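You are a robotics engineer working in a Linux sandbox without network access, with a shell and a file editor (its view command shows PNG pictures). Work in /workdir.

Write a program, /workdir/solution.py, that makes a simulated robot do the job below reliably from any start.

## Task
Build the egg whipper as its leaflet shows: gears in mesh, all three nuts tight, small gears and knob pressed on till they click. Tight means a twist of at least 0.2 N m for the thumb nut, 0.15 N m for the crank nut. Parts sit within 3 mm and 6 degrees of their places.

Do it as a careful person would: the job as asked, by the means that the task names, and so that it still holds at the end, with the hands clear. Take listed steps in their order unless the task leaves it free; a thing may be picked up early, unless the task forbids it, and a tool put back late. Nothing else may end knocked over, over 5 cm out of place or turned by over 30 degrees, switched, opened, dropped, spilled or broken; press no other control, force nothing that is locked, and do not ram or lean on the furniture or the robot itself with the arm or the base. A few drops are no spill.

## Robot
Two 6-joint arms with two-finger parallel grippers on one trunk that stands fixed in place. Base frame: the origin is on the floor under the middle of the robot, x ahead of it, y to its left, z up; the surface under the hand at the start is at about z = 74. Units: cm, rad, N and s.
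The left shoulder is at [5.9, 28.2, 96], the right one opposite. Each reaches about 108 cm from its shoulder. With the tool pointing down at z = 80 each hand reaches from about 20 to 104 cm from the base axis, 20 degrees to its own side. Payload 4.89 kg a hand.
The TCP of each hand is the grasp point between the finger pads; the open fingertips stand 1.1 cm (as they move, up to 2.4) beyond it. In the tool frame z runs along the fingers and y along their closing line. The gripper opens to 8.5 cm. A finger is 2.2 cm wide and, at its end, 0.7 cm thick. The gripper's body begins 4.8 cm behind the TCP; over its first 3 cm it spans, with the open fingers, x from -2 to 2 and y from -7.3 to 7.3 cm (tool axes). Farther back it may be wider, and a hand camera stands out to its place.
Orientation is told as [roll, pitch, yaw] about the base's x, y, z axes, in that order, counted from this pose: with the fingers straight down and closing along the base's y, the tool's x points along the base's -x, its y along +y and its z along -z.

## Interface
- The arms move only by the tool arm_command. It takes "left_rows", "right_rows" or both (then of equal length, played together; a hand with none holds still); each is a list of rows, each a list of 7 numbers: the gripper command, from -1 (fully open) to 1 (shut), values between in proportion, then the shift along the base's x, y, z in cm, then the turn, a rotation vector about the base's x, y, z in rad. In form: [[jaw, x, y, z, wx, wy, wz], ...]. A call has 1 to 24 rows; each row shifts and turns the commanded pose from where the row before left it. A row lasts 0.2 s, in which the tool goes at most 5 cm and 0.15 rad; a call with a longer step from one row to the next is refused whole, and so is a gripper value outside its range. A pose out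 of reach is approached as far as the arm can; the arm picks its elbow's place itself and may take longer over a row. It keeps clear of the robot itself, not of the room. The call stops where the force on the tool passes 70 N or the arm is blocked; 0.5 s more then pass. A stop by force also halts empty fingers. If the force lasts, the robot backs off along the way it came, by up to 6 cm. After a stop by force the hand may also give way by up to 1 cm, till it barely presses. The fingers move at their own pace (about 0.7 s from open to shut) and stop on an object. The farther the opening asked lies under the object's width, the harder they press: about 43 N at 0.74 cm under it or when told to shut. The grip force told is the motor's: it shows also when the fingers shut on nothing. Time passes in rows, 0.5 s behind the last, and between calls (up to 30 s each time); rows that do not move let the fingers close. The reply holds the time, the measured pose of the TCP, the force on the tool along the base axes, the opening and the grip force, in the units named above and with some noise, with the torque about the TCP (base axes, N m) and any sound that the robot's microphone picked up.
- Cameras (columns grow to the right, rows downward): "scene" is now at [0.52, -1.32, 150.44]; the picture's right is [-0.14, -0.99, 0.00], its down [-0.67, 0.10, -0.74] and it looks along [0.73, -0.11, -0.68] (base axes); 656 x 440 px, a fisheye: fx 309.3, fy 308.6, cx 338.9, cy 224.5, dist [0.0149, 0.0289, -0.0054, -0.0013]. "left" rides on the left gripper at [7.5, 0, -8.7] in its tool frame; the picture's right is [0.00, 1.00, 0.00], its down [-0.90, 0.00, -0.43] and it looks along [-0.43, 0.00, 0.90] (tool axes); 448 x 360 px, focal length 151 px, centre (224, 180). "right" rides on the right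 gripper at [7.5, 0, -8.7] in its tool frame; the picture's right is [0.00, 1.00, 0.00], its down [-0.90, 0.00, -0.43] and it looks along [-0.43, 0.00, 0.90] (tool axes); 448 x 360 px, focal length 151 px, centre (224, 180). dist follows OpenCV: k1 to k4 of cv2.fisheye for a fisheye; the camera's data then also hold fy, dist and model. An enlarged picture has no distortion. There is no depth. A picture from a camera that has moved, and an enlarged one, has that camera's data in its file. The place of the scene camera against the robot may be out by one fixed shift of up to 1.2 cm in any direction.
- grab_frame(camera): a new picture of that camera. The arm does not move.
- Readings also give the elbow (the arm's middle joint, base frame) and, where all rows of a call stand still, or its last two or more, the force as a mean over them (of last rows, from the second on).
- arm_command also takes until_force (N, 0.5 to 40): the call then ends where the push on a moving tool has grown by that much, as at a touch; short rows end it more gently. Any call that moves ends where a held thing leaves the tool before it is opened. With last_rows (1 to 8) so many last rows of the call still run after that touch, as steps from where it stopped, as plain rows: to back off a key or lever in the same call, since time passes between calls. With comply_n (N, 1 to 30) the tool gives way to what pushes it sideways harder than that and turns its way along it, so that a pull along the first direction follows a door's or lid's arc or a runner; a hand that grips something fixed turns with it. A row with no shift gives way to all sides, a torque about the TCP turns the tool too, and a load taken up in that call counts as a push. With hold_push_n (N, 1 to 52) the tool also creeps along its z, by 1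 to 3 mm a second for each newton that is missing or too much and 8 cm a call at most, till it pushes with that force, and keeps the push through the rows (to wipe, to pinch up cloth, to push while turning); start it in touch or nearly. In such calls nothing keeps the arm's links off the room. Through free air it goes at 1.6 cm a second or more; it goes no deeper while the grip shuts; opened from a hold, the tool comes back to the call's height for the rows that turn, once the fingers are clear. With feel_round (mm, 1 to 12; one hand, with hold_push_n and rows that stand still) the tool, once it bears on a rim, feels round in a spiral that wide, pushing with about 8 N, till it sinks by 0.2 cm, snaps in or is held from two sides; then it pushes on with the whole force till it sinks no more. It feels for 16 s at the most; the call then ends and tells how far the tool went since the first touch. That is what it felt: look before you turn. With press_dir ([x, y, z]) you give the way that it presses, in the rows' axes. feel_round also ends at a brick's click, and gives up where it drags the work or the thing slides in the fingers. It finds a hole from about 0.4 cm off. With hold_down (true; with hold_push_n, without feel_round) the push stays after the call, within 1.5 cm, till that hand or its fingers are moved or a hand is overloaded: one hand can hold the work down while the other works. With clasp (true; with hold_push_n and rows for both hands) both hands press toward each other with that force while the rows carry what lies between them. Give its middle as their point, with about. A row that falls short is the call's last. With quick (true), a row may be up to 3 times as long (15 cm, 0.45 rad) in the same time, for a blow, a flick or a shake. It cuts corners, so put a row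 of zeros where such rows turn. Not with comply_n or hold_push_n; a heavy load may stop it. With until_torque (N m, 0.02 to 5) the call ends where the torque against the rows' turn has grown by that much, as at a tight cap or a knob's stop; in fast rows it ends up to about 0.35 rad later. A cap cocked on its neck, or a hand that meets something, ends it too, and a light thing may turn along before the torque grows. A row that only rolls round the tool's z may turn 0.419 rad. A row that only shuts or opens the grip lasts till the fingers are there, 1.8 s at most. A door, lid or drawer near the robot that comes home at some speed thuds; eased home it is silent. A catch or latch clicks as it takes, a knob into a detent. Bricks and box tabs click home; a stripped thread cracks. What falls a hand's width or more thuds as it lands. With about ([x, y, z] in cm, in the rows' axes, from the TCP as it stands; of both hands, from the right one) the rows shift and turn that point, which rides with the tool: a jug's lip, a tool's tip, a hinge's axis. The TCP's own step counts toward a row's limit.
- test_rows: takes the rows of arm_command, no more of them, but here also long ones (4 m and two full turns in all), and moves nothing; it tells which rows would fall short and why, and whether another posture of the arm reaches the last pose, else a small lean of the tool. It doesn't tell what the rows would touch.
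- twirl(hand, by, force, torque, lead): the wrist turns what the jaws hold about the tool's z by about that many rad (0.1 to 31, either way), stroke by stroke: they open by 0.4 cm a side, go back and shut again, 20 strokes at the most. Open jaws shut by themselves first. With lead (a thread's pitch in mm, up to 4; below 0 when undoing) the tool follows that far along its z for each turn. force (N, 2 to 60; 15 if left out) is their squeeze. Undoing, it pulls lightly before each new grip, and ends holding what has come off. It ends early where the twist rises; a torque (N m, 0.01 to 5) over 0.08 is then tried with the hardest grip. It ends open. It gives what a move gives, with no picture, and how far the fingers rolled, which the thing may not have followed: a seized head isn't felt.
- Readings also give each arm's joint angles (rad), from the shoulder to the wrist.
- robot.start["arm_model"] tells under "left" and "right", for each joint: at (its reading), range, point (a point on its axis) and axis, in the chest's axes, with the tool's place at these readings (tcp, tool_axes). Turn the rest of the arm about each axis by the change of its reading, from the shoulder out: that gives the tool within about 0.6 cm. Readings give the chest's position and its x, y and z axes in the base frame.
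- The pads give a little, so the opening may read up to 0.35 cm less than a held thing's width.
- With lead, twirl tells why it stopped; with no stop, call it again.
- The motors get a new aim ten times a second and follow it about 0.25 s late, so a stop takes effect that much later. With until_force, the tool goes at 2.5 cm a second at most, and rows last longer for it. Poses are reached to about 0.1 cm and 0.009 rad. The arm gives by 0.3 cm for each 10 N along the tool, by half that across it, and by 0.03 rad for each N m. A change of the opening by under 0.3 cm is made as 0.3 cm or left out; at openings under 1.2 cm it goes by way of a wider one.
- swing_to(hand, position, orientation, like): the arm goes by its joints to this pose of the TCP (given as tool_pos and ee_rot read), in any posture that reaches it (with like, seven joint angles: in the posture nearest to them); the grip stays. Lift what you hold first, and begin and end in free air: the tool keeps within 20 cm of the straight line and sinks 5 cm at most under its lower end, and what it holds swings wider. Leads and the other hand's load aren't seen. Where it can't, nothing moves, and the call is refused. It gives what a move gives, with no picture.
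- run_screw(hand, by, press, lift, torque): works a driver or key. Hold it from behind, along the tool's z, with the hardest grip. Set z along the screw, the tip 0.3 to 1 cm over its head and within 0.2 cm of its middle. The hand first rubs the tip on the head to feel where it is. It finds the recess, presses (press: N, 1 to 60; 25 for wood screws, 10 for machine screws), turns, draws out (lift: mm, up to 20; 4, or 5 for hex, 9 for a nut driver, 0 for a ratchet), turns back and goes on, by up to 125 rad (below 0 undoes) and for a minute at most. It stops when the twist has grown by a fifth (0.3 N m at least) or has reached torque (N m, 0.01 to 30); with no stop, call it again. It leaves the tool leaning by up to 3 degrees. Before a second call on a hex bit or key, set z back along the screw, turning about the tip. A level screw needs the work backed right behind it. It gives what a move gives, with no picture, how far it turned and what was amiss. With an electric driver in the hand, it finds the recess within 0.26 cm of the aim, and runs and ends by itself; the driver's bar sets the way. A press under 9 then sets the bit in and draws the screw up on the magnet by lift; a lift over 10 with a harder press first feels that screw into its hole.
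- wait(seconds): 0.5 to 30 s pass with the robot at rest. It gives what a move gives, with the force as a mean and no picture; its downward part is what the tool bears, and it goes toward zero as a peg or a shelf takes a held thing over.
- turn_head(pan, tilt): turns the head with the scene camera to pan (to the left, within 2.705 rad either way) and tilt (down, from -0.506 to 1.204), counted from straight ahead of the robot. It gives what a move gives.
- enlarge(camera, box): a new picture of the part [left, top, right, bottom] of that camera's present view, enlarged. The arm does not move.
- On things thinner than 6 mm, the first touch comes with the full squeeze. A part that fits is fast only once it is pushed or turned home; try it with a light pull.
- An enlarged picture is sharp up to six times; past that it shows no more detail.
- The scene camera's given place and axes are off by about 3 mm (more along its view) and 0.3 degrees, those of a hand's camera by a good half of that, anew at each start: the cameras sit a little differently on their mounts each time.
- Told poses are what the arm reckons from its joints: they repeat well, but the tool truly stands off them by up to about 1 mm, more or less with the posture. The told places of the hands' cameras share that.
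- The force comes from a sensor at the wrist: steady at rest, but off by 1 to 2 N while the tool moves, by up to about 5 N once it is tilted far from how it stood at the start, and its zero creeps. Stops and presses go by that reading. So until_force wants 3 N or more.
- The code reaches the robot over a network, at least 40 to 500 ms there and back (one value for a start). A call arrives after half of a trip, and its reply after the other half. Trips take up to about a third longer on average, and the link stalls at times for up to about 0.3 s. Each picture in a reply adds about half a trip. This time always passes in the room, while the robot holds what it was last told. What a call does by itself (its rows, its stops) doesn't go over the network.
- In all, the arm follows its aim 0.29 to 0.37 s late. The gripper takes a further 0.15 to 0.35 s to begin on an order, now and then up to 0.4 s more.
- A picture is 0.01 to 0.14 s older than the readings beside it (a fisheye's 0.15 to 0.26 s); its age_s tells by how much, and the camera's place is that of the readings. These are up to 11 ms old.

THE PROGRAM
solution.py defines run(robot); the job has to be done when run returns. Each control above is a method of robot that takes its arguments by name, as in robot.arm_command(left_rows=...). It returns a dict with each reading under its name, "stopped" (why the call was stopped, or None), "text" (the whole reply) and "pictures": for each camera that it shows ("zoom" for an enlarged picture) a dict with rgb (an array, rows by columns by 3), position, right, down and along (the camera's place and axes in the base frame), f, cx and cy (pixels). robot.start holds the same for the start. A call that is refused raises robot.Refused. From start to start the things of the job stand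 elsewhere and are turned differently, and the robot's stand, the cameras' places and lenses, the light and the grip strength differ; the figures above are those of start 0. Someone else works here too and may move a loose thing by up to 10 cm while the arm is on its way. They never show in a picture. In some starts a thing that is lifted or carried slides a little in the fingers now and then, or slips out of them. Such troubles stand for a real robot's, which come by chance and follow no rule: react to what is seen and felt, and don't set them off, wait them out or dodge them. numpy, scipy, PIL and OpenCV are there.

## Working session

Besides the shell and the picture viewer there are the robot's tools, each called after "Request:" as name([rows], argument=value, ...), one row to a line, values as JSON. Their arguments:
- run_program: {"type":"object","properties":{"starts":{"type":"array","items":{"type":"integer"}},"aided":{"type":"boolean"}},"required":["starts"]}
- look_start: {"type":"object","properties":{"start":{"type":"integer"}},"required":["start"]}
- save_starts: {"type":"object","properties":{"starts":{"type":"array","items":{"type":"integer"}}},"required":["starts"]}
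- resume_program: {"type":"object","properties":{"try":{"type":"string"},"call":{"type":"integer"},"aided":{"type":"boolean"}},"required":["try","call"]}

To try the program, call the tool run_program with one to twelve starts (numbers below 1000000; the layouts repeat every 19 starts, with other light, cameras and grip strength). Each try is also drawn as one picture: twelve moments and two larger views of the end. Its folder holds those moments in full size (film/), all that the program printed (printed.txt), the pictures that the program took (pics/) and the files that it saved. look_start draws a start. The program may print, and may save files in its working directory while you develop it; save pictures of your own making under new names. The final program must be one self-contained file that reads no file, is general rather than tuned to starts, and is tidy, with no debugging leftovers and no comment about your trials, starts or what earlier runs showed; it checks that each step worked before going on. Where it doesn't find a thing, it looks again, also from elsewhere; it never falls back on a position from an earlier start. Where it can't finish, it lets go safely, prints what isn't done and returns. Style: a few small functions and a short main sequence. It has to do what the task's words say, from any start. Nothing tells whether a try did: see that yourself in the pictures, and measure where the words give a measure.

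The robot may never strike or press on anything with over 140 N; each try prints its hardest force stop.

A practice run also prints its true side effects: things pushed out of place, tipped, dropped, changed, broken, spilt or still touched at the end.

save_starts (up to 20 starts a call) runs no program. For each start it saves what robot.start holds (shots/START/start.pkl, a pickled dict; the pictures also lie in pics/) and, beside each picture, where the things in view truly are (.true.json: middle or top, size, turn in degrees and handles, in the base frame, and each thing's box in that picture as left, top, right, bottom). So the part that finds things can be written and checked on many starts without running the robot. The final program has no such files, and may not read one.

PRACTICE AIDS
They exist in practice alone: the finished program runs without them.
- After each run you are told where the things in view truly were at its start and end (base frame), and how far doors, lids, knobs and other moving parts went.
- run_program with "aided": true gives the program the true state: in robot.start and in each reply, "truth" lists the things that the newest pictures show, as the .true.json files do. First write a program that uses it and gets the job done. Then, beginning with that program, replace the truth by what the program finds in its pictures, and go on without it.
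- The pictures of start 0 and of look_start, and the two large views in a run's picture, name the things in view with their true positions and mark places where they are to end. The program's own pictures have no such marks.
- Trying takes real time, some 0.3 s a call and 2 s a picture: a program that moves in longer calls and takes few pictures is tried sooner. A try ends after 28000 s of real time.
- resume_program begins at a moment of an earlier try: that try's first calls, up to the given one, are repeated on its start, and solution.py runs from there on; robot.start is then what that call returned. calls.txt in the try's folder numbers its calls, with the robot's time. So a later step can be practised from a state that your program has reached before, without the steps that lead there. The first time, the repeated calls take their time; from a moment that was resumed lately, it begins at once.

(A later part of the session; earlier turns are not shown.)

```bash
cd /workdir && cat src/00_head.py src/10_geometry.py src/20_parts.py
```

```text
"""Build the egg whipper as its leaflet shows.

The parts are found in the head camera's picture. A hand camera then measures each part, first
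where it lies and again in the fingers, and measures the place where it is to go. Every seat,
click and twist is checked before the next step. Lengths are in cm, poses are 4 x 4 matrices.
"""
import itertools
import re
from contextlib import suppress
from dataclasses import dataclass, field, replace
from functools import cached_property

import cv2
import numpy as np
from numpy import array, pi
from numpy.linalg import inv, norm
from scipy.optimize import least_squares
from scipy.spatial.transform import Rotation

TABLE = 74.0
UP = array([0.0, 0.0, 1.0])


class Trouble(Exception):
    """A step did not work."""


class NoWay(Trouble):
    """An arm cannot get to where it is wanted."""
# ---------------------------------------------------------------- geometry

def unit(v):
    return v / (norm(v, axis=-1, keepdims=True) + 1e-9)


def wrap(angle, period=2 * pi):
    return (angle + period / 2) % period - period / 2


def pose(place=(0, 0, 0), turn=(0, 0, 0)):
    """One pose or many, from places and rotation vectors."""
    place, turn = np.broadcast_arrays(array(place, float), array(turn, float))
    out = np.zeros(place.shape[:-1] + (4, 4))
    out[..., :3, :3] = Rotation.from_rotvec(turn.reshape(-1, 3).copy()).as_matrix().reshape(place.shape + (3,))
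    out[..., :3, 3], out[..., 3, 3] = place, 1
    return out


def spin(yaw):
    return pose(turn=np.multiply.outer(yaw, UP))


def shift(x=0, y=0, z=0):
    return pose((x, y, z))


def turned(frame, vectors):
    return vectors @ np.swapaxes(frame[..., :3, :3], -1, -2)


def moved(frame, points):
    return turned(frame, points) + frame[..., None, :3, 3]


def turn_of(frame):
    return Rotation.from_matrix(frame[..., :3, :3]).as_rotvec()


def yaw_of(frame):
    return np.arctan2(frame[..., 1, 0] - frame[..., 0, 1], frame[..., 0, 0] + frame[..., 1, 1])


def nudged(frame, change):
    """The pose shifted by change[:3] and turned about its own origin by change[3:]."""
    out = pose(turn=change[..., 3:]) @ frame
    out[..., :3, 3] = frame[:3, 3] + change[..., :3]
    return out


def grid(*axes):
    return np.stack(np.meshgrid(*axes, indexing="ij"), -1).reshape(-1, len(axes))


def block(half_x, half_y, bottom, top, x=0.0, y=0.0, corner=0.0):
    """An upright box with rounded corners."""
    return [x, y, half_x, half_y, corner, bottom, top]


def drum(radius, bottom, top, x=0.0, y=0.0):
    return block(radius, radius, bottom, top, x, y, radius)


def distance(points, blocks):
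    """Signed distance from points to the nearest of the blocks."""
    x, y, half_x, half_y, corner, bottom, top = array(blocks, "f4").T
    points = points.astype("f4")
    dx = abs(points[..., :1] - x) - half_x + corner
    dy = abs(points[..., 1:2] - y) - half_y + corner
    flat = np.hypot(dx.clip(0), dy.clip(0)) + np.maximum(dx, dy).clip(max=0) - corner
    tall = np.maximum(bottom - points[..., 2:], points[..., 2:] - top)
    return (np.hypot(flat.clip(0), tall.clip(0)) + np.maximum(flat, tall).clip(max=0)).min(-1)


# An edge is a row: point (3), direction (3), the side from which it shows (3), and, for the
# outline of a round flank, how far it stands off the point as seen from the camera (1).

def ring(radius, z, x=0.0, y=0.0, side=0, count=36, lid=0):
    angle = np.arange(count) * 2 * pi / count
    out = np.c_[np.cos(angle), np.sin(angle), 0 * angle]
    return np.c_[radius * out + [x, y, z], np.cross(UP, out), side * out + lid * UP, 0 * angle]


def line(start, end, count, side=0):
    start, end = array(start, float), array(end, float)
    along, share = unit(end - start), (np.arange(count)[:, None] + 0.5) / count
    return np.c_[start + share * (end - start), np.tile([*along, *(side * np.cross(along, UP)), 0], (count, 1))]


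def flank(radius, bottom, top_radius, top, x=0.0, y=0.0, count=5):
    axis = line((x, y, bottom), (x, y, top), count)[:, :9]
    radii = np.linspace(radius, top_radius, 2 * count + 1)[1::2]
    return np.r_[np.c_[axis, radii], np.c_[axis, -radii]]


def lathed(*corners):
    """All the edges of a round body, from the radius and height of each corner of its outline."""
    flanks = [flank(*low, *high, count=int(2 + 2 * (high[1] - low[1]))) for low, high in itertools.pairwise(corners) if high[1] > low[1]]
    return np.vstack(flanks + [ring(radius, z, count=int(20 + 10 * radius)) for radius, z in corners])


def frame_edges(half_x, half_y, z, x=0.0, y=0.0, corner=0.0, side=0, counts=(12, 8)):
    """The outline of a rounded rectangle."""
    rows = []
    for quarter in range(4):
        a, b = (half_y, half_x) if quarter % 2 else (half_x, half_y)
        piece = [line((corner - a, -b, z), (a - corner, -b, z), counts[quarter % 2], side)]
        if corner:
            piece.append(ring(corner, z, a - corner, b - corner, side, 16)[1:4])
        rows.append(placed(shift(x, y) @ spin(quarter * pi / 2), np.vstack(piece)))
    return np.vstack(rows)


def teeth(count, root, tip, z, lid=0):
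    tooth = np.r_[line((root, -0.2, z), (tip - 0.3, -0.19, z), 2), line((root, 0.2, z), (tip - 0.3, 0.19, z), 2),
                  line((tip, -0.1, z), (tip, 0.1, z), 1)]
    tooth[:, 8] = lid
    return np.vstack(placed(spin(np.arange(count) * 2 * pi / count), tooth))


def placed(frame, edges):
    stand_off = np.broadcast_to(edges[:, 9:], frame.shape[:-2] + (len(edges), 1))
    return np.concatenate([moved(frame, edges[:, :3]), turned(frame, edges[:, 3:6]),
                           turned(frame, edges[:, 6:9]), stand_off], -1)
# ---------------------------------------------------------------- the parts

ACROSS = (0, pi)
STEEP = (0, -0.3, 0.3, -0.55, 0.55, -0.68, 0.68, -0.85, 0.85, -1.07, 1.07)


@dataclass
class Grip:
    """How the fingers take a thing, in its own frame."""
    point: tuple                 # the middle between the pads
    width: float
    below: float                 # how far the fingertips reach below that point
    yaws: tuple = tuple(np.arange(24) * pi / 12)
    pitches: tuple = (0, -0.2, 0.2, -0.35, 0.35, -0.5, 0.5)
    lean: float = 0.0            # the slope of the faces that the pads lie on
    asides: tuple = (0.45,)      # how far off the pads' middle line the point may lie, toward their lower edge
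    short: float = 0.0           # how far short of its seat it is when the fingertips meet the host


@dataclass(eq=False)
class Kind:
    """What a sort of thing looks like, in its own frame: z up, the origin in its underside."""
    name: str
    blocks: list                 # its solid body
    edges: list
    spots: dict                  # colour name: points that show this colour
    period: float = 0.0          # the range of turns about z that look different; 0 if round
    rests: list = field(default_factory=lambda: [shift()])
    lean: float = 0.0            # how far it may lean where it lies
    step: float = 0.0            # how finely the table is searched for it; by its size if 0
    grip: Grip = None

    def __post_init__(self):
        self.edges = np.vstack(self.edges)
        self.spots = {colour: np.vstack(rows)[:, :3] for colour, rows in self.spots.items()}
        self.height = max(b[6] for b in self.blocks)
        self.radius = max(np.hypot(abs(b[0]) + b[2] - b[4], abs(b[1]) + b[3] - b[4]) + b[4] for b in self.blocks)
        self.step = self.step or np.clip(self.radius / 10, 0.3, 2.0)
        self.middle = next(iter(self.spots.values())).mean(0)
        self.span = norm(self.edges[:, :3] - self.middle, axis=1).max()


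POSTS = [(-8.2, 0.0), (8.2, 0.0)]
BEATER_HOLES = [(-2.1, -2.0), (2.1, -2.0)]
SHAFT, FUNNEL_HOLE, CRANK_PIN = (-3.55, 3.41), (3.5, 3.0), (5.55, 0.0)

BASE = Kind(
    "base",
    [block(10.5, 7.2, 0, 1.6, corner=3), *(drum(0.8, 1.6, 9.2, *at) for at in POSTS),
     *(drum(0.4, 9.2, 14.4, *at) for at in POSTS)],
    [frame_edges(10.52, 7.22, 1.32, corner=3), ring(6.06, 2.28), ring(5.79, 2.28),
     frame_edges(3, 0.6, 1.38, y=-7.82, counts=(8, 2))[:10],
     *(rows for at in POSTS for rows in (ring(0.3, 14.4, *at, count=20), ring(0.4, 14.3, *at, count=20), ring(0.8, 9.2, *at, count=16),
                                         flank(0.4, 9.6, 0.4, 12.8, *at), flank(0.8, 3, 0.8, 9, *at)))],
    {"red": [frame_edges(9.7, 6.5, 1.6, corner=3, counts=(3, 1))[::2], ring(3, 1.6, count=4)],
     "orange": [line((-3, -8.0, 1.38), (3, -8.0, 1.38), 4)]}, 2 * pi)
BOWL = Kind(
    "bowl", [drum(5.5, 0, 0.2), *(drum(0.7, 0, 7.5, *at) for at in ring(5.7, 0, count=20)[:, :2])],
    [ring(6.31, 7.66, count=60), ring(6.17, 7.66, count=60), ring(5.43, 0.35, count=30)],
    {"glass": [ring(3.5, 0.3, count=8), ring(6.18, 7.55, count=12)]},
    grip=Grip((0, 6.0, 6.6), 0.3, 1.0, pitches=(0,), lean=-0.09))
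DECK = Kind(
    "deck",
    [block(9.7, 6.6, 0, 0.5, corner=3), block(3, 0.27, 0.5, 2.5, y=-6.13), drum(0.45, 0.5, 2.1, *SHAFT)],
    [frame_edges(9.7, 6.6, 0.5, corner=3), ring(0.85, 0.5, *FUNNEL_HOLE, count=20),
     frame_edges(3, 0.27, 2.5, y=-6.13, counts=(6, 1)), *(ring(0.455, 0.5, *at, count=16) for at in POSTS),
     *(ring(1.54, 0.5, *at, count=24) for at in BEATER_HOLES)],
    {"white": [frame_edges(8.9, 5.2, 0.5, corner=2, counts=(3, 2))[::2], ring(0.8, 0.5, y=2, count=2)],
     "orange": [line((-3, -6.13, 2.3), (3, -6.13, 2.3), 3)]}, 2 * pi,
    [shift(z=0.7)], lean=0.1, grip=Grip((0, -6.13, 1.7), 0.54, 0.9, ACROSS, (0,)))
BRIDGE = Kind(
    "bridge", [block(9.7, 2.87, 0, 0.8, y=1.865, corner=1.2)],
    [frame_edges(9.7, 2.87, 0.8, y=1.865, corner=1.2, counts=(16, 5)), ring(0.925, 0.8, *SHAFT, count=24),
     ring(0.85, 0.8, *FUNNEL_HOLE, count=24), *(ring(0.5, 0.8, *at, count=20) for at in POSTS)],
    {"slate": [frame_edges(9.0, 2.2, 0.8, y=1.865, counts=(5, 1))]}, 2 * pi, [shift(z=1.0)], lean=0.05,
    grip=Grip((0, 1.865, 0.5), 5.74, 1.0, ACROSS, (0,)))
BEATER = Kind(
    "beater", [drum(1.2, 0, 5.9), drum(1.48, 5.9, 6.5), drum(1.78, 6.5, 7.3), drum(0.39, 7.3, 8.5)],
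    [ring(1.78, 7.3, count=48), ring(1.78, 6.5, side=1), ring(0.29, 8.55, count=12), flank(0.39, 7.4, 0.39, 8.3, count=3)],
    {"ivory": [ring(1.2, 7.3, count=8)]}, rests=[shift(), shift(z=0.8)],
    grip=Grip((0, 0, 7.0), 3.56, 1.3, short=0.75))
SMALL_GEAR = Kind(
    "small gear", [drum(2.3, 0, 0.5), drum(1.62, 0, 1.0), drum(0.87, 1.0, 1.6)],
    [ring(0.87, 1.6), ring(0.42, 1.6, count=24), teeth(12, 1.75, 2.38, 0.6)],
    {"blue": [ring(1.3, 1.0, count=8)]}, pi / 6, grip=Grip((0, 0, 1.4), 1.74, 0.3, pitches=(0, -0.2, 0.2, -0.3, 0.3)))
LARGE_GEAR = Kind(
    "large gear", [drum(3.7, 0, 0.8), drum(3.03, 0, 1.6), drum(1.1, 1.6, 2.2), drum(0.8, 2.2, 7.0),
                   drum(0.5, 7.0, 7.9), drum(0.3, 7.9, 9.07)],
    [ring(3.02, 1.7, count=40), ring(0.7, 7.04, count=20), flank(0.8, 2.5, 0.8, 6.8, count=8),
     ring(0.2, 9.08, count=24), ring(0.3, 8.98, side=-1, lid=0.2, count=24), flank(0.3, 8.1, 0.3, 8.9, count=3),
     teeth(20, 3.15, 3.78, 1.0, lid=1)],
    {"orange": [ring(2.2, 1.6, count=10)]}, pi / 10, grip=Grip((0, 0, 5.8), 1.6, 1.2))
SQUARE_END = np.vstack([frame_edges(0.45, 0.45, z, side=side, counts=(6, 6)) for z, side in ((7.04, 1), (7.8, 0))])
SLEEVE = Kind(
    "sleeve", [drum(0.88, 0, 2.7)],
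    [ring(0.88, 2.7), ring(0.45, 2.7, count=24), flank(0.9, 0.2, 0.9, 2.5), ring(0.88, 0, side=1, count=20)],
    {"grey": [ring(0.66, 2.7, count=4), line((0, 0, 0.2), (0, 0, 1.6), 3)]}, grip=Grip((0, 0, 2.1), 1.8, 0.8))
THUMB_NUT = Kind(
    "thumb nut", [drum(1.37, 0.45, 1.5), drum(0.9, 0, 0.45)],
    [ring(1.36, 1.5), ring(0.42, 1.5, count=24), ring(1.37, 0.48, side=1, count=24)],
    {"brass": [ring(0.9, 1.5, count=6)], "dark": [ring(0.1, 1.4, count=2)]}, grip=Grip((0, 0, 1.0), 2.76, 0.6))
CRANK = Kind(
    "crank", [block(3.72, 0.98, 0, 1.0, x=2.72), drum(0.4, 1.0, 2.45, *CRANK_PIN)],
    [frame_edges(3.72, 0.98, 1.0, x=2.72, counts=(12, 5)), frame_edges(0.49, 0.49, 1.0, counts=(5, 5)),
     ring(0.27, 2.45, *CRANK_PIN, count=16), flank(0.4, 1.1, 0.4, 2.3, *CRANK_PIN, count=3)],
    {"silver": [line((0.8, 0, 1), (5, 0, 1), 5)]}, 2 * pi, grip=Grip((2.4, 0, 0.7), 1.96, 0.5, ACROSS))
CRANK_NUT = Kind(
    "crank nut", [drum(1.21, 0.44, 1.16), drum(0.8, 0, 1.56)],
    [ring(1.21, 1.16, side=-1), ring(1.22, 0.44, side=1), flank(1.22, 0.5, 1.22, 1.1, count=2), ring(0.8, 1.56, count=16)],
    {"black": [ring(0.7, 1.2, count=6)]}, grip=Grip((0, 0, 0.85), 2.44, 0.6))
KNOB = Kind(
    "knob", [drum(1.14, 0, 3.0), drum(0.7, 3.0, 3.25)],
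    [flank(1.15, 0.1, 1.15, 1.45), flank(1.16, 1.6, 1.3, 2.36, count=4), flank(1.3, 2.4, 1.15, 2.98, count=4),
     flank(1.1, 3.03, 0.62, 3.28, count=3), ring(1.15, 0, side=1, count=28), ring(1.15, 0, lid=-1, count=20),
     ring(1.15, 1.55, side=1, count=16), ring(1.3, 2.38, side=-1, lid=0.2, count=24), ring(1.14, 3.0, side=1, count=16),
     ring(1.14, 3.0, lid=1, count=12), ring(0.42, 0, lid=-1, count=12)],
    {"brown": [line((0, 0, 0.2), (0, 0, 3.2), 5)]}, rests=[pose((-1.7, 0, 1.15), (0, pi / 2 - 0.06, 0)), shift()], step=0.4,
    grip=Grip((0, 0, 2.3), 2.6, 1.9, pitches=STEEP))
FUNNEL = Kind(
    "funnel", [drum(0.7, 0, 4.4), drum(1.6, 4.9, 5.5), drum(2.68, 5.6, 6.68)],
    [ring(2.7, 6.68, count=48), ring(2.43, 6.68, count=48), ring(2.66, 5.6, side=1), flank(0.7, 0.1, 0.7, 3.0)],
    {"green": [ring(1.7, 6.3, count=8)]}, rests=[shift(), shift(z=2.8)], grip=Grip((0, 0, 6.2), 5.4, 1.1))
STRAINER = Kind(
    "strainer", [drum(2.69, 0.9, 1.83), drum(2.2, 0, 0.9)],
    [ring(2.71, 1.83, count=48), ring(2.43, 1.83, count=48), ring(2.68, 0.89, side=1)],
    {"yellow": [ring(2.57, 1.8, count=8), ring(0.6, 1.0, count=3)]}, grip=Grip((0, 0, 1.5), 5.4, 1.25, short=0.65))

LEAFLET = Kind(
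    "leaflet", [block(7.9 - 0.6 * step, 21, 0, 2.2 * step + 1.3, x=7.7 + 0.6 * step) for step in range(12)],
    [line((0, -21, 0.2), (0, 21, 0.2), 16), line((14.5, -21, 26.5), (14.5, 21, 26.5), 16),
     *(line((0, y, 0.2), (14.5, y, 26.5), 12) for y in (-21, 21))],
    {"paper": [*(line((1, y, 2), (14, y, 25.6), 4) for y in (-19.5, 0, 19.5)), line((0.5, -20, 1), (0.5, 20, 1), 6)],
     "wood": [line((-1.2, -20, 0), (-1.2, 20, 0), 8)]}, pi / 3)
RACK = Kind(
    "rack", [block(10.0, 2.5, 6.3, 7.3), *(block(0.6, 2.2, 0, 6.3, x) for x in (-9, 9)), *(block(0.8, 4.1, 0, 0.9, x) for x in (-9, 9))],
    [frame_edges(9.7, 2.5, 7.3, counts=(8, 4)), *(ring(radius, 7.3, x, count=10) for radius, x in ((1.68, -6), (1.68, 0), (1.02, 6))),
     *(frame_edges(0.8, 4.1, 0.6, x, counts=(1, 3)) for x in (-9, 9)),
     *(line((x, y, 1), (x, y, 4.5), 3) for x in (-9.35, -8.6, 8.6, 9.35) for y in (-2.2, 2.2))],
    {"shade": [grid((-9, 9), (-1.5, 0, 1.5), (1.5, 3))], "wood": [frame_edges(9.2, 2.1, 7.3, counts=(3, 1))]},
    pi / 3, [spin(-pi / 2), spin(pi / 2)], step=0.6)
EGGS = list(itertools.product((-5.9, 0, 5.9), (-2.93, 2.93)))
EGG_TRAY = Kind(
    "egg tray", [block(9.6, 6.4, 0, 2.6), block(8.2, 5.2, 2.6, 7.0, corner=2.2)],
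    [rows for at in EGGS for rows in (flank(1.8, 3.4, 2.2, 4.4, *at, count=2), flank(2.2, 4.4, 1.8, 5.8, *at, count=2),
                                      ring(2.0, 5.3, *at, side=-1, count=10))],
    {"paper": [ring(1.2, 5.0, *at, count=3) for at in EGGS]}, pi)

WOOD = (0.32, -0.44)             # the hue of the table in a warm light
TINT_NOISE = array([0.15, 0.06, 0.06], "f4")
# Lowest and highest brightness, red over green and blue over green: logarithms, taken against the table.
COLOURS = {
    "red": [(-0.7, 0.2, 0.1), (0.1, 0.8, 0.3)], "orange": [(-0.6, 0.12, -0.55), (0.15, 0.5, 0.03)],
    "yellow": [(-0.9, -0.2, -1.1), (0.4, 0.15, -0.25)], "green": [(-1.2, -0.75, -0.35), (-0.3, -0.42, -0.05)],
    "blue": [(-0.9, -0.7, 0.48), (0.0, -0.33, 0.8)], "brown": [(-0.9, 0.04, -0.3), (-0.15, 0.22, -0.04)],
    "white": [(0.2, -0.25, 0.18), (0.7, -0.14, 0.3)], "silver": [(-0.2, -0.25, 0.2), (0.7, -0.13, 0.34)],
    "grey": [(-0.7, -0.25, 0.19), (0.2, -0.12, 0.32)], "slate": [(-0.85, -0.24, 0.2), (-0.3, -0.13, 0.33)],
    "black": [(-1.7, -0.24, 0.2), (-0.5, -0.13, 0.33)], "glass": [(-0.1, -0.22, 0.1), (0.5, -0.08, 0.28)],
    "ivory": [(-0.3, -0.25, 0.16), (0.7, -0.12, 0.3)],
    "rust": [(-0.8, 0.25, -0.9), (0.15, 0.55, -0.1)], "bare": [(-0.15, -0.04, -0.05), (0.2, 0.04, 0.06)],
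    "brass": [(-0.9, -0.22, -1.1), (0.6, 0.15, 0.15)], "dark": [(-3.0, -0.4, -1.2), (-0.6, 0.5, 0.4)],
    "shade": [(-1.0, 0.12, -0.33), (-0.35, 0.25, -0.13)],
    "paper": [(-0.6, -0.22, 0.15), (0.5, -0.08, 0.3)], "wood": [(-0.8, -0.05, -0.1), (0.3, 0.1, 0.08)]}

PLATES = [BRIDGE, DECK, BASE]


def resting(edges, point, turn):
    """The pose in which a body with these edges lies on the table, turned so and with the point over the origin."""
    frame = turn @ pose(-array(point))
    return shift(z=-moved(frame, edges[:, :3])[:, 2].min()) @ frame


def tumbled(kind, edges, radius, z, *tilts, spots=None, blocks=None):
    """A round kind as it looks from all sides, also resting at these tilts, and gripped where it has this radius."""
    return replace(kind, edges=edges, blocks=blocks or kind.blocks,
                   spots=spots or {next(iter(kind.spots)): ring(0.6 * radius, z, count=8)},
                   rests=kind.rests + [resting(np.vstack(edges), (0, 0, z), pose(turn=(0, tilt, 0))) for tilt in tilts],
                   grip=Grip((0, 0, z), 2 * radius, 1.3, tuple(np.arange(12) * pi / 6), STEEP, asides=(0.45, -0.45)))


def tumbled_crank():
    """The crank as it looks from all sides; it is turned over by its ends."""
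    edges = np.r_[CRANK.edges, placed(shift(z=-1), CRANK.edges[CRANK.edges[:, 2] == 1])]
    turns = [*pose(turn=(0, pi / 2, 0)) @ spin([pi / 2, -pi / 2]), pose(turn=(0, pi + 0.226, 0))]
    return replace(CRANK, edges=edges, spots={"silver": line((0.8, 0, 0.5), (5, 0, 0.5), 5)},
                   rests=CRANK.rests + [resting(edges, (2.72, 0, 0.5), turn) for turn in turns],
                   grip=Grip((2.72, 0, 0.5), 7.44, 1.3, (pi / 2, -pi / 2), STEEP, asides=(0.45, -0.45)))


WHISK = [(0.45, 0.05), (1.05, 0.65), (1.27, 1.75), (0.95, 2.9), (0.24, 3.9), (0.22, 5.2)]
# What a part is looked for as, once it has been dropped.
TUMBLED = {kind.name: kind for kind in (
    replace(DECK, lean=0.2), replace(BRIDGE, lean=0.2), tumbled_crank(),
    tumbled(BEATER, [lathed((1.25, 5.3), (1.48, 5.85), (1.48, 6.5), (1.78, 6.5), (1.78, 7.3), (0.39, 7.3), (0.39, 8.4)),
                     *(flank(*low, *high, count=8) for low, high in itertools.pairwise(WHISK))], 1.78, 6.9, 1.483,
            spots={"ivory": np.r_[ring(1.1, 6.9, count=4), ring(0.9, 5.8, count=4), line((0, 0, 4), (0, 0, 8.2), 4)],
                   "wood": grid([0], (-1.1, 1.1), (4.0, 4.6))},
            blocks=[drum(0.2, 0, 5.3), drum(0.9, 0.7, 2.8), drum(1.25, 5.3, 5.9), *BEATER.blocks[1:]]),
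    tumbled(SMALL_GEAR, [lathed((0.45, 0), (1.62, 0), (1.62, 1.0), (0.87, 1.0), (0.87, 1.6), (0.42, 1.6)),
                         teeth(12, 1.75, 2.38, 0.25)], 2.36, 0.25, 1.25, pi),
    tumbled(LARGE_GEAR, [LARGE_GEAR.edges, lathed((0.52, 0), (1.7, 0), (1.7, 0.8))], 0.8, 4.8, 2.0,
            spots={"rust": ring(2.2, 1.2, count=10)}, blocks=[drum(1.7, 0, 0.8), drum(3.6, 0.8, 1.0), drum(3.03, 0.8, 1.6), *LARGE_GEAR.blocks[2:]]),
    tumbled(SLEEVE, [lathed((0.45, 0), (0.88, 0), (0.88, 2.7), (0.45, 2.7))], 0.9, 1.35, pi / 2),
    tumbled(THUMB_NUT, [lathed((0.5, 0), (0.78, 0), (0.78, 0.45), (1.35, 0.45), (1.36, 1.5), (0.42, 1.5))], 1.38, 0.9, pi / 2, pi),
    tumbled(CRANK_NUT, [lathed((0.38, 0), (0.7, 0), (0.7, 0.44), (1.21, 0.44), (1.21, 1.16), (0.8, 1.56))], 1.22, 0.8, pi / 2, pi),
    tumbled(FUNNEL, [lathed((0.45, 0.1), (0.7, 0.5), (0.72, 4.25), (2.68, 5.55), (2.7, 6.68), (2.43, 6.68))], 2.7, 6.15, pi / 2, 1.2, pi),
    tumbled(STRAINER, [lathed((1.5, 0), (2.38, 0.89), (2.68, 0.89), (2.71, 1.83), (2.43, 1.83))], 2.7, 1.3, pi / 2, pi))}

SEARCH_ORDER = [RACK, BEATER, BEATER, BASE, DECK, BRIDGE, LARGE_GEAR, SMALL_GEAR, SMALL_GEAR, FUNNEL, BOWL, LEAFLET, EGG_TRAY,
                STRAINER, CRANK, THUMB_NUT, THUMB_NUT, SLEEVE, SLEEVE, CRANK_NUT, KNOB]
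UPRIGHT = {kind.name: kind for kind in SEARCH_ORDER}
LEAST_SCORE = {LARGE_GEAR: 0.2, BEATER: 0.65, CRANK: 0.5, THUMB_NUT: 0.6, SLEEVE: 0.5, CRANK_NUT: 0.55}
```

```bash
cd /workdir && cat src/40_arm.py src/50_bench.py
```

```text
# ---------------------------------------------------------------- the arms

DOWN = pose(turn=(0, pi, 0))
CAMERA = array([7.5, 0.0, -8.66])
CAMERA_SEAT = pose(CAMERA, (0, -0.4447, 0)) @ spin(pi / 2)
WIDE_OPEN = 8.5


def fingertip(opening):
    """How far the fingertips stand beyond the TCP."""
    return np.interp(opening, [0, 1.2, 2.5, 4.2, 6.4, 8.5], [2.39, 2.43, 2.40, 2.22, 1.78, 1.08])


def finger_blocks(opening):
    """The palm, and each finger with its links."""
    tip, half = fingertip(opening), opening / 2
    links = min(4.0, 7.3 - half) / 2
    return [block(1.9, 3.0, -9, -5.0)] + [one for side in (-1, 1) for one in (
        block(1.1, 0.42, tip - 3.7, tip, y=side * (half + 0.42)),
        block(1.6, 1.1, tip - 5.8, tip - 3.4, y=side * (half + 1.4)),
        block(2.0, links, tip - 8.0, tip - 5.6, y=side * (half + links)))]


def balls(blocks):
    """Balls that fill the blocks: rows of x, y, z, radius."""
    rows = []
    for x, y, half_x, half_y, corner, bottom, top in blocks:
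        halves = array([half_x, half_y, (top - bottom) / 2])
        radius = min(halves.min(), 4.0) if corner == 0 else min(max(halves.min(), corner / 3), 4.0)
        inner = (halves - radius).clip(0)
        centres = grid(*(np.linspace(-h, h, int(np.ceil(1.3 * h / max(radius, 0.5))) + 1) for h in inner))
        rows.append(np.c_[centres + [x, y, (top + bottom) / 2], np.full(len(centres), radius)])
    return np.vstack(rows)


def gripper_balls(opening):
    return balls(finger_blocks(opening) + [
        block(2.0, 6.0 + 0.16 * opening, -10, -5.6), drum(3.9, -26, -8),
        block(3.0, 1.4, -11.5, -8.0, x=6.3), block(1.6, 2.0, -12, -8.2, x=-4.1)])


class Arm:
    """One arm with its gripper and camera."""

    def __init__(self, robot, side):
        self.robot, self.side, self.sign = robot, side, 1 if side == "left" else -1
        self.shoulder = array([6.0, 42.0 * self.sign, 96.0])
        self.rest = shift(38, 53 * self.sign, 112) @ DOWN
        self.mount, self.jaw = shift(), -1.0
        self.load, self.hold = None, None    # the thing in the fingers, and its pose in the tool's frame
        self.source = None                   # where that thing was taken from
        self.drift = shift()                 # from the pose in the readings to the steadier one in the pictures
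        self.sounds = []
        self.read(robot.start)
        self.aim = self.tool

    def read(self, reply):
        turn = Rotation.from_euler("xyz", reply[self.side + "_ee_rot"]).as_rotvec()
        self.tool = self.drift @ pose(reply[self.side + "_tool_pos"], turn) @ DOWN
        self.opening, self.force = reply[self.side + "_opening"], array(reply[self.side + "_contact_force"])
        self.moment = array(reply[self.side + "_moment"])
        self.sounds.append(reply.get("heard"))
        return reply

    def wrist(self, tools):
        """The wrist's middle, the axis across the arm's plane, and the axis of the fifth joint."""
        middle = tools[..., :3, 3] - 24.2 * tools[..., :3, 2]
        out = (middle - self.shoulder)[..., :2]
        swing = np.arctan2(out[..., 1], out[..., 0]) + self.sign * np.arcsin(13.6 / norm(out, axis=-1).clip(14))
        across = spin(swing)[..., :3, 1]
        return middle, across, np.cross(tools[..., :3, 2], across)

    def roll(self, tools):
        """The last joint's angle."""
        fifth = self.wrist(tools)[2]
        return np.arctan2((tools[..., :3, 1] * fifth).sum(-1), -(tools[..., :3, 0] * fifth).sum(-1))

    def unrolled(self, tool):
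        """The pose, turned about its own z until the last joint stands in the middle of its range."""
        return tool @ spin(-self.roll(tool))

    def reaches(self, tools, slack=0.0):
        """Whether the arm can take the poses; with a slack of 1 the limits are stretched as far as they go."""
        middle, across, fifth = self.wrist(tools)
        stretch = norm(middle - 10 * unit(fifth) + 13.6 * self.sign * across - self.shoulder, axis=-1)
        off_trunk = middle[..., 0] - 22.5 + (self.sign * middle[..., 1]).clip(-28, 18) / 3
        margins = [2 * (80.7 - stretch), stretch - 18.5, off_trunk, 20 * (norm(fifth, axis=-1) - 0.4), 12 * (2.9 - abs(self.roll(tools)))]
        return np.min(margins, 0) > -slack

    def body(self, tools, opening):
        """Balls that stand for the gripper and the wrist: their centres and their radii."""
        hand = gripper_balls(opening)
        middle, across, fifth = self.wrist(tools)
        joints = [middle - back * unit(fifth) + aside * self.sign * across
                  for back, aside in ((-2, 0), (4, 0), (10, 0), (10, 7), (10, 14))]
        return np.concatenate([moved(tools, hand[:, :3]), np.stack(joints, -2)], -2), np.r_[hand[:, 3], [5.0] * 5]

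    def between(self, start, end, step=4.0):
        """Poses that lead to the end pose on a straight line, the last joint keeping within its range."""
        rolls = self.roll(array([start, end]))
        count = int(1 + norm((end - start)[:3, 3]) / step)
        while True:
            share = np.arange(count + 1) / count
            poses = start + share[:, None, None] * (end - start)
            z = poses[:, :3, 2] = unit(poses[:, :3, 2])
            back, roll = -unit(self.wrist(poses)[2]), (rolls[0] + share * (rolls[1] - rolls[0]))[:, None]
            poses[:, :3, 0] = np.cos(roll) * back + np.sin(roll) * np.cross(z, back)
            poses[:, :3, 1] = np.cross(z, poses[:, :3, 0])
            sharpest = norm(turn_of(poses[1:] @ inv(poses[:-1])), axis=1).max() / 0.14
            if sharpest < 1 or count > 200:
                return poses[1:]
            count = int(count * min(sharpest, 3)) + 1

    def follow(self, poses, **options):
        """Play the poses, one a row. Returns the reply; only a stop that the options ask for is no trouble."""
        for first in range(0, len(poses), 24):
            path = np.r_[[self.aim], poses[first:first + 24]]
            rows = np.c_[np.full(len(path) - 1, self.jaw), np.diff(path[:, :3, 3], axis=0), turn_of(path[1:] @ inv(path[:-1]))]
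            reply = self.read(self.robot.arm_command(**{self.side + "_rows": rows.tolist()}, **options))
            self.aim = self.tool if reply["stopped"] or "hold_push_n" in options or "comply_n" in options else path[-1]
            if reply["stopped"]:
                if not options:
                    raise Trouble(f"the {self.side} arm stopped: {reply['stopped']}")
                break
        if "out of reach" in reply["text"] and norm(self.aim - self.tool) > 0.4:
            self.aim = self.tool
            raise NoWay(f"the {self.side} arm falls short")
        return reply

    def slide(self, way, step=2.0, **options):
        count = int(1 + norm(way) / step)
        return self.follow(pose(np.outer(np.arange(1, count + 1) / count, way)) @ self.aim, **options)

    def move(self, goal, step=4.0, **options):
        return self.follow(self.between(self.aim, goal, step), **options)

    def lift(self, height, step=2.0, **options):
        return self.slide(height * UP, step, **options)

    def open_to(self, opening):
        self.jaw = float(np.clip(1 - 2 * opening / WIDE_OPEN, -1, 1))
        return self.follow([self.aim])

    def twirl(self, angle, **options):
        reply = self.read(self.robot.twirl(hand=self.side, by=float(angle), **options))
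        self.aim, self.jaw = self.tool, 1 - 2 * self.opening / WIDE_OPEN
        return reply

    def holds(self):
        """Whether the fingers stand as far apart as their load is wide."""
        width = self.load.kind.grip.width if self.load else np.inf
        return abs(self.opening - width + 0.1) < 0.45 and self.opening > 0.3 * width

    def overreach(self):
        """How much farther down its load the fingertips reach than they are meant to."""
        grip, tips = self.load.kind.grip, grid((-1.1, 1.1), [0], [fingertip(self.opening)])
        return grip.point[2] - grip.below - moved(inv(self.hold), tips)[:, 2].min()

    def short(self):
        """How far short of its seat the load is when the fingertips meet the host."""
        return max(self.load.kind.grip.short + self.overreach(), 0) if self.load.kind.grip.short else 0

    def look(self, point, radius):
        """An enlarged picture of what lies within the radius of the point."""
        seen = moved(inv(self.tool @ CAMERA_SEAT), point[None])[0]
        middle = (array([224, 180]) + 151.3 * seen[:2] / max(seen[2], 1)).clip(20, [428, 340])
        half = max(30, 160 * radius / max(seen[2], 1)) * array([1.24, 1])
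        box = np.r_[middle - half, middle + half].clip(0, [448, 360, 448, 360])
        picture = self.robot.enlarge(camera=self.side, box=[int(edge) for edge in box])["pictures"]["zoom"]
        axes = Rotation.from_matrix(np.c_[picture["right"], picture["down"], picture["along"]])
        tool = pose(picture["position"], axes.as_rotvec()) @ inv(CAMERA_SEAT)
        self.drift = pose((tool - self.tool)[:3, 3]) @ self.drift
        self.aim = self.tool = tool
        return View(picture, tool, self.mount, finger_blocks(self.opening))
# ---------------------------------------------------------------- the bench and the way over it

TALLEST = 9.5       # of the loose things
TURNING_HAND = [drum(2.9, -1.2, 2.4), drum(4.5, -3.4, -1), drum(7.2, -8, -3.2), drum(9.5, -12, -8),
                drum(6, -18, -12), drum(18, -31, -18)]


@dataclass(eq=False)
class Thing:
    kind: Kind
    pose: np.ndarray
    mounted: bool = False
    handled: bool = False        # whether a hand left it at this pose

    @property
    def middle(self):
        return moved(self.pose, self.kind.middle[None])[0]

    @property
    def outline(self):
        return moved(self.pose, thinned(self.kind.edges, 16)[:, :3])

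    def settle(self):
        """Take it that the thing has come to rest on the table, lying about as it was held."""
        rest = min(self.kind.rests, key=lambda rest: abs(rest - self.pose)[2, :3] @ (0.1, 0.1, 1))
        turn = yaw_of(self.pose @ inv(rest)) if abs(rest[2, 2]) > 0.7 else np.arctan2(self.pose[1, 2], self.pose[0, 2])
        middle, self.pose = self.middle, shift(z=TABLE) @ spin(turn) @ rest
        self.pose = shift(*(middle - self.middle)[:2]) @ self.pose


class Bench:
    """The robot, and what is known to stand on the table."""

    def __init__(self, robot):
        self.robot, self.things, self.area = robot, [], None
        self.arms = [Arm(robot, "left"), Arm(robot, "right")]
        self.head_mount, self.first_view = shift(), None
        self.faults = []         # what is wrong with parts that are on for good
        self.dropped = set()     # the names of parts that have been dropped
        self.tried = []          # the grasps that have been tried in the present step

    def all(self, kind, mounted=False):
        return [thing for thing in self.things if thing.kind.name == kind.name and thing.mounted == mounted]

    def looks(self, kind):
        """What a loose thing of this kind is to be looked for as."""
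        return TUMBLED.get(kind.name, kind) if kind.name in self.dropped else kind

    def other(self, arm):
        return self.arms[arm is self.arms[0]]

    def bodies(self, near, reach, skip=None):
        """The solid bodies within reach of the points, but for the thing to skip and what the hands hold."""
        skipped = [skip] + [arm.load for arm in self.arms]
        return [(thing.kind.blocks, thing.pose) for thing in self.things if thing not in skipped
                and norm(near[..., :2] - thing.pose[:2, 3], axis=-1).min() < reach + thing.kind.radius]

    def hiding(self, thing, skip=None):
        """The bodies that may hide the thing from a hand's camera."""
        held = [(arm.load.kind.blocks, arm.tool @ arm.hold) for arm in self.arms if arm.load not in (None, thing)]
        return self.bodies(thing.pose[:3, 3], thing.kind.radius + 10, skip or thing) + held

    def gaps(self, arm, tools, opening, skip=None, carried=False, floor=0.0):
        """For each pose of the tool, how far each ball of the arm (and its load) keeps from the room."""
        centres, radii = arm.body(tools, opening)
        if carried and arm.load:
            load = balls(arm.load.kind.blocks)
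            centres, radii = np.concatenate([centres, moved(tools @ arm.hold, load[:, :3])], -2), np.r_[radii, load[:, 3]]
        gaps = np.minimum(centres[..., 2] - TABLE - floor, 99 if self.area is None else self.area[1, 0] - centres[..., 0])
        other = self.other(arm)
        for blocks, frame in self.bodies(centres, 8, skip) + ([(TURNING_HAND, other.tool)] if other.load else []):
            gaps = np.minimum(gaps, distance(moved(inv(frame), centres), blocks))
        return gaps - radii

    def clearance(self, arm, tools, floor=0.0):
        return self.gaps(arm, tools, arm.opening, carried=True, floor=floor).min(-1)

    def route(self, arm, goal):
        """The shortest of some plain routes that keeps clear of everything and passes over whatever may lie loose."""
        ends = array([arm.aim, goal])
        inward = unit((arm.shoulder - ends[:, :3, 3]) * [1, 1, 0])
        plans = [ends]
        for height, backs in itertools.product(TABLE + np.arange(13, 44, 3), itertools.product((0, 2.5, 7, 15), repeat=2)):
            plans.append(np.r_[[ends[0]], pose(array(backs)[:, None] * inward + (height - ends[:, 2:3, 3]).clip(0) * UP) @ ends, [goal]])
        plans.sort(key=lambda plan: norm(np.diff(plan[:, :3, 3], axis=0), axis=1).sum())
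        for needed, plan in itertools.product(np.minimum((2.0, 0.6, -0.7), self.clearance(arm, ends).min() - 0.15), plans):
            if not arm.reaches(plan[1:-1], 1).all() or self.clearance(arm, plan).min() < needed:
                continue
            legs = [leg for leg in zip(plan, plan[1:]) if norm(leg[1] - leg[0]) > 1e-6] or [ends]
            poses = np.concatenate([arm.between(*leg, step=1.5) for leg in legs])
            away = norm(poses[:, None, :2, 3] - ends[:, :2, 3], axis=2).min(1) > 3.0
            floor = (TALLEST + 0.5 - needed) * away[:, None]
            if arm.reaches(poses[:-1], 1).all() and self.clearance(arm, poses, floor).min() > needed:
                return np.concatenate([arm.between(*leg) for leg in legs])
        raise NoWay(f"the {arm.side} arm finds no clear way")

    def travel(self, arm, goal):
        if not self.other(arm).load:
            self.park(self.other(arm))
        arm.follow(self.route(arm, goal))

    def park(self, arm):
        if norm(arm.aim - arm.rest) > 1:
            arm.follow(self.route(arm, arm.rest))

    def go_over(self, arm, tool, points, skip=None, line=UP, off=0.0):
        """Go to a clear pose near the tool's from which the camera sees the points, about this far off the line of sight."""
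        middle = points.mean(0)
        above = (middle - moved(tool, CAMERA[None])[0]) * [1, 1, 0]
        steps = np.arange(-12, 12.1, 2.0)
        tools = pose(grid(steps, steps, [3, 5.5, 8, 10.5, 14, 19]) + above) @ tool
        eyes = moved(tools, CAMERA[None])[:, 0]
        costs = 1.2 * abs(norm(unit(eyes - middle) - line, axis=1) - off) + 0.02 * norm(eyes - middle, axis=1)
        seen = moved(inv(tools @ CAMERA_SEAT), middle[None])[:, 0]
        good = arm.reaches(tools) & (abs(seen[:, :2]) < 0.9 * seen[:, 2:]).all(1)
        good[good] = self.clearance(arm, tools[good], TALLEST - 1) > 1.5 if good.any() else []
        if not good.any():
            raise NoWay(f"the {arm.side} camera cannot get a view")
        tools, eyes, costs = tools[good], eyes[good], costs[good]
        bodies = self.bodies(middle, 12, skip) + [(finger_blocks(arm.opening), tools)]
        if arm.load:
            bodies.append((arm.load.kind.blocks, tools @ arm.hold))
        self.travel(arm, tools[(costs - 2 * in_sight(eyes, points, bodies).mean(-1)).argmin()])
```

```bash
cd /workdir && cat src/60_hands.py
```

```text
# ---------------------------------------------------------------- picking up and putting down

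ANY_TURN = spin(np.arange(24) * pi / 12)
SLIDES = [(0.5, 0.1, 0.7, 0.01, 0.03, 0.03), (0.3, 0.4, 0.4, 0.15, 0.05, 0.01), (0.6, 0.3, 0.8, 0.05, 0.25, 0.1)]


def grasps(kind, frame):
    """The poses of the tool that would grip a thing that lies at this pose, one list for each slant."""
    grip = kind.grip
    point = moved(frame, array([grip.point]))[0]
    in_rack = frame[2, 3] > TABLE + 0.5 and point[2] > TABLE + RACK.height
    below = min(grip.below, point[2] - TABLE - in_rack * RACK.height - 0.15)
    if frame[2, 2] < -0.7:
        frames = pose(point) @ spin(np.arctan2(frame[1, 0], frame[0, 0]) + array(grip.yaws))
    elif frame[2, 2] < 0.7:
        frames = pose(point) @ spin(np.arctan2(frame[1, 2], frame[0, 2]) + array(ACROSS))
    elif kind.period > pi:
        frames = frame @ pose(grip.point) @ spin(grip.yaws)
    else:
        frames = frame @ spin(grip.yaws) @ pose(grip.point, (grip.lean, 0, 0))
    for pitch, most in itertools.product(grip.pitches, grip.asides):
        sine = np.sin(pitch)
        aside = most * np.clip(3.1 * sine, -1, 1)
        depth = (below - 1.1 * abs(sine) + aside * sine) / np.cos(pitch)
        if depth > 0:
            yield frames @ pose(turn=(0, pitch, 0)) @ DOWN @ shift(aside, 0, depth - fingertip(grip.width))


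def awkwardness(bench, arm, tools, opening, skip=None):
    """How tight each pose of the tool is for the arm; infinite where it cannot be taken."""
    able = arm.reaches(tools) & arm.reaches(shift(z=6) @ tools) & (tools[:, 2, 2] < -0.45)
    costs, tools = np.full(len(tools), np.inf), tools[able]
    if able.any():
        gaps = bench.gaps(arm, tools, opening, skip)
        tight = np.where(gaps.min(-1) > -0.1, np.log1p(np.exp(-gaps / 0.8).sum(-1)), np.inf)
        costs[able] = tight + 0.03 * arm.roll(tools) ** 2 + 2.5 * abs(1 + tools[:, 2, 2]) ** 0.5
    return costs


def plan_grasp(bench, thing, seats, arms, upright=False, as_if=None):
    """The cost, arm and grasp that suit best both where the thing lies (or is taken to) and where it goes."""
    kind, frame, plans = (as_if or thing).kind, (as_if or thing).pose, []
    roofs = [(plate.kind.blocks[:1], plate.pose) for one in (DECK, BRIDGE) for plate in bench.all(one, mounted=True)]
    for arm, tools in itertools.product(arms, grasps(kind, frame)):
        costs = awkwardness(bench, arm, tools, kind.grip.width + 1.3, thing) + 0.04 * abs(tools[:, 1, 3] - arm.shoulder[1])
        costs += 0.1 * norm((tools - arm.aim)[:, :3, :3], axis=(1, 2))
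        costs += 2 * ~in_sight(moved(tools, CAMERA[None])[:, 0], moved(frame, array([kind.grip.point])), roofs)[:, 0]
        for tried in bench.tried:
            costs += (norm((tools - tried)[:, :3, 3], axis=1) < 1.5) * (tools[:, :3, 1] @ tried[:3, 1]) ** 4
        for i in np.argsort(costs)[:2]:
            there = shift(z=kind.grip.short) @ seats @ inv(frame) @ tools[i]
            if np.isfinite(costs[i]) and not (upright and there[0, 2, 2] > -0.998):
                plans.append((costs[i] + awkwardness(bench, arm, there, kind.grip.width + 0.8, thing).min(), arm, tools[i]))
    return min((plan for plan in plans if np.isfinite(plan[0])), key=lambda plan: plan[0], default=None)


def best_seat(bench, arm, seats):
    """Of the seats, the one that the arm can best bring its load to."""
    tools = shift(z=arm.short()) @ seats @ inv(arm.hold)
    costs = awkwardness(bench, arm, tools, arm.opening + 0.8) + 0.2 * norm((tools - arm.aim)[:, :3, :3], axis=(1, 2))
    if not np.isfinite(costs).any():
        raise Trouble(f"the {arm.load.kind.name} cannot be brought there as it is held")
    return seats[costs.argmin()]


def feel_down(arm, depth, beyond=0.0, force=5.0, step=0.3):
    """Go down by the depth and beyond, until something is touched; returns whether the depth was reached.

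    A touch that comes early may be a mere jump of the force reading, so it has to come twice.
    """
    goal = arm.aim[2, 3] - depth
    for _ in range(2):
        if not arm.lift(goal - beyond - arm.aim[2, 3], step, until_force=force)["stopped"] or arm.tool[2, 3] < goal + 0.25:
            return True
    return False


def check_hold(arm, spread=(0.02, 0.02, 0.02, 0.005, 0.01, 0.005)):
    """Measure how the load sits in the fingers; it may have slid, rocked or swung."""
    thing, kind = arm.load, arm.load.kind
    if not arm.holds():
        raise Trouble(f"the {kind.name} is not in the fingers")
    thing.pose = arm.tool @ arm.hold
    view = arm.look(thing.middle, kind.span + 1.0)
    before = arm.tool @ arm.hold
    frame, support = refine([view], kind, before, spread, [], np.maximum(spread, (0.15, 0.1, 0.15, 0, 0, 0)), arm.tool)
    for slide in SLIDES:
        if support < 0.8:
            slid = refine([view], kind, before, slide, [], axes=arm.tool)
            frame, support = slid if slid[1] > support + 0.14 else (frame, support)
    if support < 0.45:
        raise Trouble(f"the {kind.name} has shifted in the fingers")
    thing.pose, arm.hold = frame, inv(arm.tool) @ frame


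def pick(bench, arm, thing, tool, views):
    """Take the thing up with the tool at this pose, after one more view of it from just above."""
    kind, grip = thing.kind, thing.kind.grip
    rise = kind.height - grip.point[2] if thing.pose[2, 2] > 0.7 else grip.width / 2
    hold, above = inv(tool) @ thing.pose, min(rise, 2.0) + grip.below + 0.8
    arm.jaw = 1 - 2 * min(grip.width + 1.4, WIDE_OPEN) / WIDE_OPEN
    bench.tried.append(tool)
    bench.travel(arm, shift(z=above + 1) @ tool)
    near = [arm.look(thing.middle, kind.span + 0.7)]
    frame, support = refine(views + near, kind, thing.pose, resting_spread(kind) / len(views + near), bench.hiding(thing))
    if support < 0.75 and views:
        alone = refine(near, kind, thing.pose, resting_spread(kind), bench.hiding(thing))
        frame, support = alone if alone[1] > support + 0.1 else (frame, support)
    if support < 0.45:
        raise Trouble(f"the {kind.name} has moved")
    thing.pose = frame
    arm.move(shift(z=above) @ frame @ inv(hold))
    if not feel_down(arm, above, step=0.4):
        arm.lift(above)
        raise Trouble(f"the fingers met something beside the {kind.name}")
    arm.open_to(0)
    arm.load, arm.hold, arm.source = thing, inv(arm.tool) @ thing.pose, thing.pose
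    check_hold(arm, (0.04, 0.15, 0.06, 0.015, 0.01, 0.03))
    arm.lift(3.0, 0.7)
    if not arm.holds():
        raise Trouble(f"the {kind.name} has slid out of the grip")


def let_go(arm):
    """Open the fingers and draw them off."""
    thing = arm.load
    thing.pose, thing.handled = arm.tool @ arm.hold, True
    arm.open_to(thing.kind.grip.width + 1.0)
    arm.load = None
    arm.lift(3.0)
    return thing


def set_down(bench, arm, places):
    """Stand or lay the load on the table at one of these poses."""
    check_hold(arm)
    place = best_seat(bench, arm, places)
    bench.travel(arm, shift(z=2.0) @ place @ inv(arm.hold))
    check_hold(arm)
    arm.move(shift(z=1.5) @ place @ inv(arm.hold))
    feel_down(arm, 1.5, 1.5, step=0.2)
    let_go(arm).settle()


def look_over(bench, thing, seats, upright):
    """Inspect the thing with the arm that is likely to take it; returns that arm and its view, or None."""
    plan = plan_grasp(bench, thing, seats, bench.arms, upright) or plan_grasp(bench, thing, thing.pose[None], bench.arms)
    nearest = sorted(bench.arms, key=lambda arm: norm(thing.middle - arm.shoulder))
    plain = [(arm, arm.unrolled(pose(thing.middle, (0, -0.3, 0)) @ DOWN)) for arm in nearest]
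    for arm, tool in ([plan[1:]] if plan else []) + plain:
        arm.jaw = 1 - 2 * min(thing.kind.grip.width + 1.4, WIDE_OPEN) / WIDE_OPEN
        with suppress(NoWay):
            view = inspect(bench, arm, thing, tool)
            return view and (arm, view)


def handier_places(bench, thing, seats, upright):
    """Poses on the table to which the thing can be brought, and from which it gets on better.

    What lies upside down goes on its side next, and what lies on its side is stood up. Where that
    cannot be done from here, the thing is first moved as it lies.
    """
    def passable(goals, kind=thing.kind, frame=thing.pose, upright=False):
        return plan_grasp(bench, thing, goals, bench.arms, upright, Thing(kind, frame))

    turns, stands = ANY_TURN[::2], thing.pose[2, 2] > 0.7
    as_it_lies = turns if stands else turns @ pose(-thing.middle * [1, 1, 0] - TABLE * UP) @ thing.pose
    places = bare_places(bench, max(thing.kind.radius, 0 if stands else thing.kind.height / 2) + 2.0)
    places.sort(key=lambda place: norm(place[:2, 3] - (thing.middle + seats[0, :3, 3])[:2] / 2))
    places = (place for place in places if passable(place @ as_it_lies) and passable(seats, UPRIGHT[thing.kind.name], place, upright))
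    places = array(list(itertools.islice(places, 4))).reshape(-1, 1, 4, 4)
    if thing.pose[2, 2] < -0.7:
        side = next(rest for rest in thing.kind.rests if abs(rest[2, 2]) < 0.7)
        turns = (turns[:, None] @ side @ (spin(ACROSS) if thing.kind.period > pi else turns)).reshape(-1, 4, 4)
    if stands or not len(places) or passable((places @ turns).reshape(-1, 4, 4)):
        return (places @ turns).reshape(-1, 4, 4)
    return array([frame for place in places for frame in place @ as_it_lies if passable(place @ turns, frame=frame)])


def fetch(bench, kind, seats, upright):
    """Get a thing of this kind into a hand that can take it to one of the seats; returns that arm."""
    def plan_for(goals, upright=False):
        return plan_grasp(bench, thing, goals, [viewer], upright) or plan_grasp(bench, thing, goals, bench.arms, upright)

    for _ in range(6):
        thing, (viewer, view) = find(bench, kind, lambda thing: look_over(bench, thing, seats, upright))
        direct = thing.kind is kind and plan_for(seats, upright)
        places = [] if direct else handier_places(bench, thing, seats, upright)
        plan = direct or len(places) and plan_for(places)
        if not plan:
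            break
        _, arm, tool = plan
        pick(bench, arm, thing, tool, [view] if arm is viewer else [])
        if direct:
            return arm
        set_down(bench, arm, places)
    raise Trouble(f"the {kind.name} cannot be gripped where it lies")


def put_back(bench, arm):
    """Let go of the load where it was taken from, however it hangs in the fingers, or take note that it has fallen."""
    if arm.opening > 0.15 and norm(arm.tool @ arm.hold - arm.source) > 1.0:
        bench.travel(arm, shift(z=5) @ arm.source @ inv(arm.hold))
        feel_down(arm, 5)
    kept, thing = arm.holds(), let_go(arm)
    if not kept:
        thing.settle()
        thing.handled = False
        bench.dropped.add(thing.kind.name)


def free_hands(bench):
    """After trouble: put down what is still held, on a bare place if it has been carried off."""
    for arm in sorted(bench.arms, key=lambda arm: bool(arm.load)):
        arm.read(bench.robot.wait(seconds=0.5))
        arm.aim = arm.tool
        if arm.holds() and (arm.tool @ arm.hold)[2, 2] > 0.7 and norm(arm.tool @ arm.hold - arm.source) > 5:
            with suppress(Trouble):
                places = array(bare_places(bench, arm.load.kind.radius + 2.0)).reshape(-1, 1, 4, 4)
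                set_down(bench, arm, (places @ ANY_TURN[::3]).reshape(-1, 4, 4))
        if arm.load:
            put_back(bench, arm)
```

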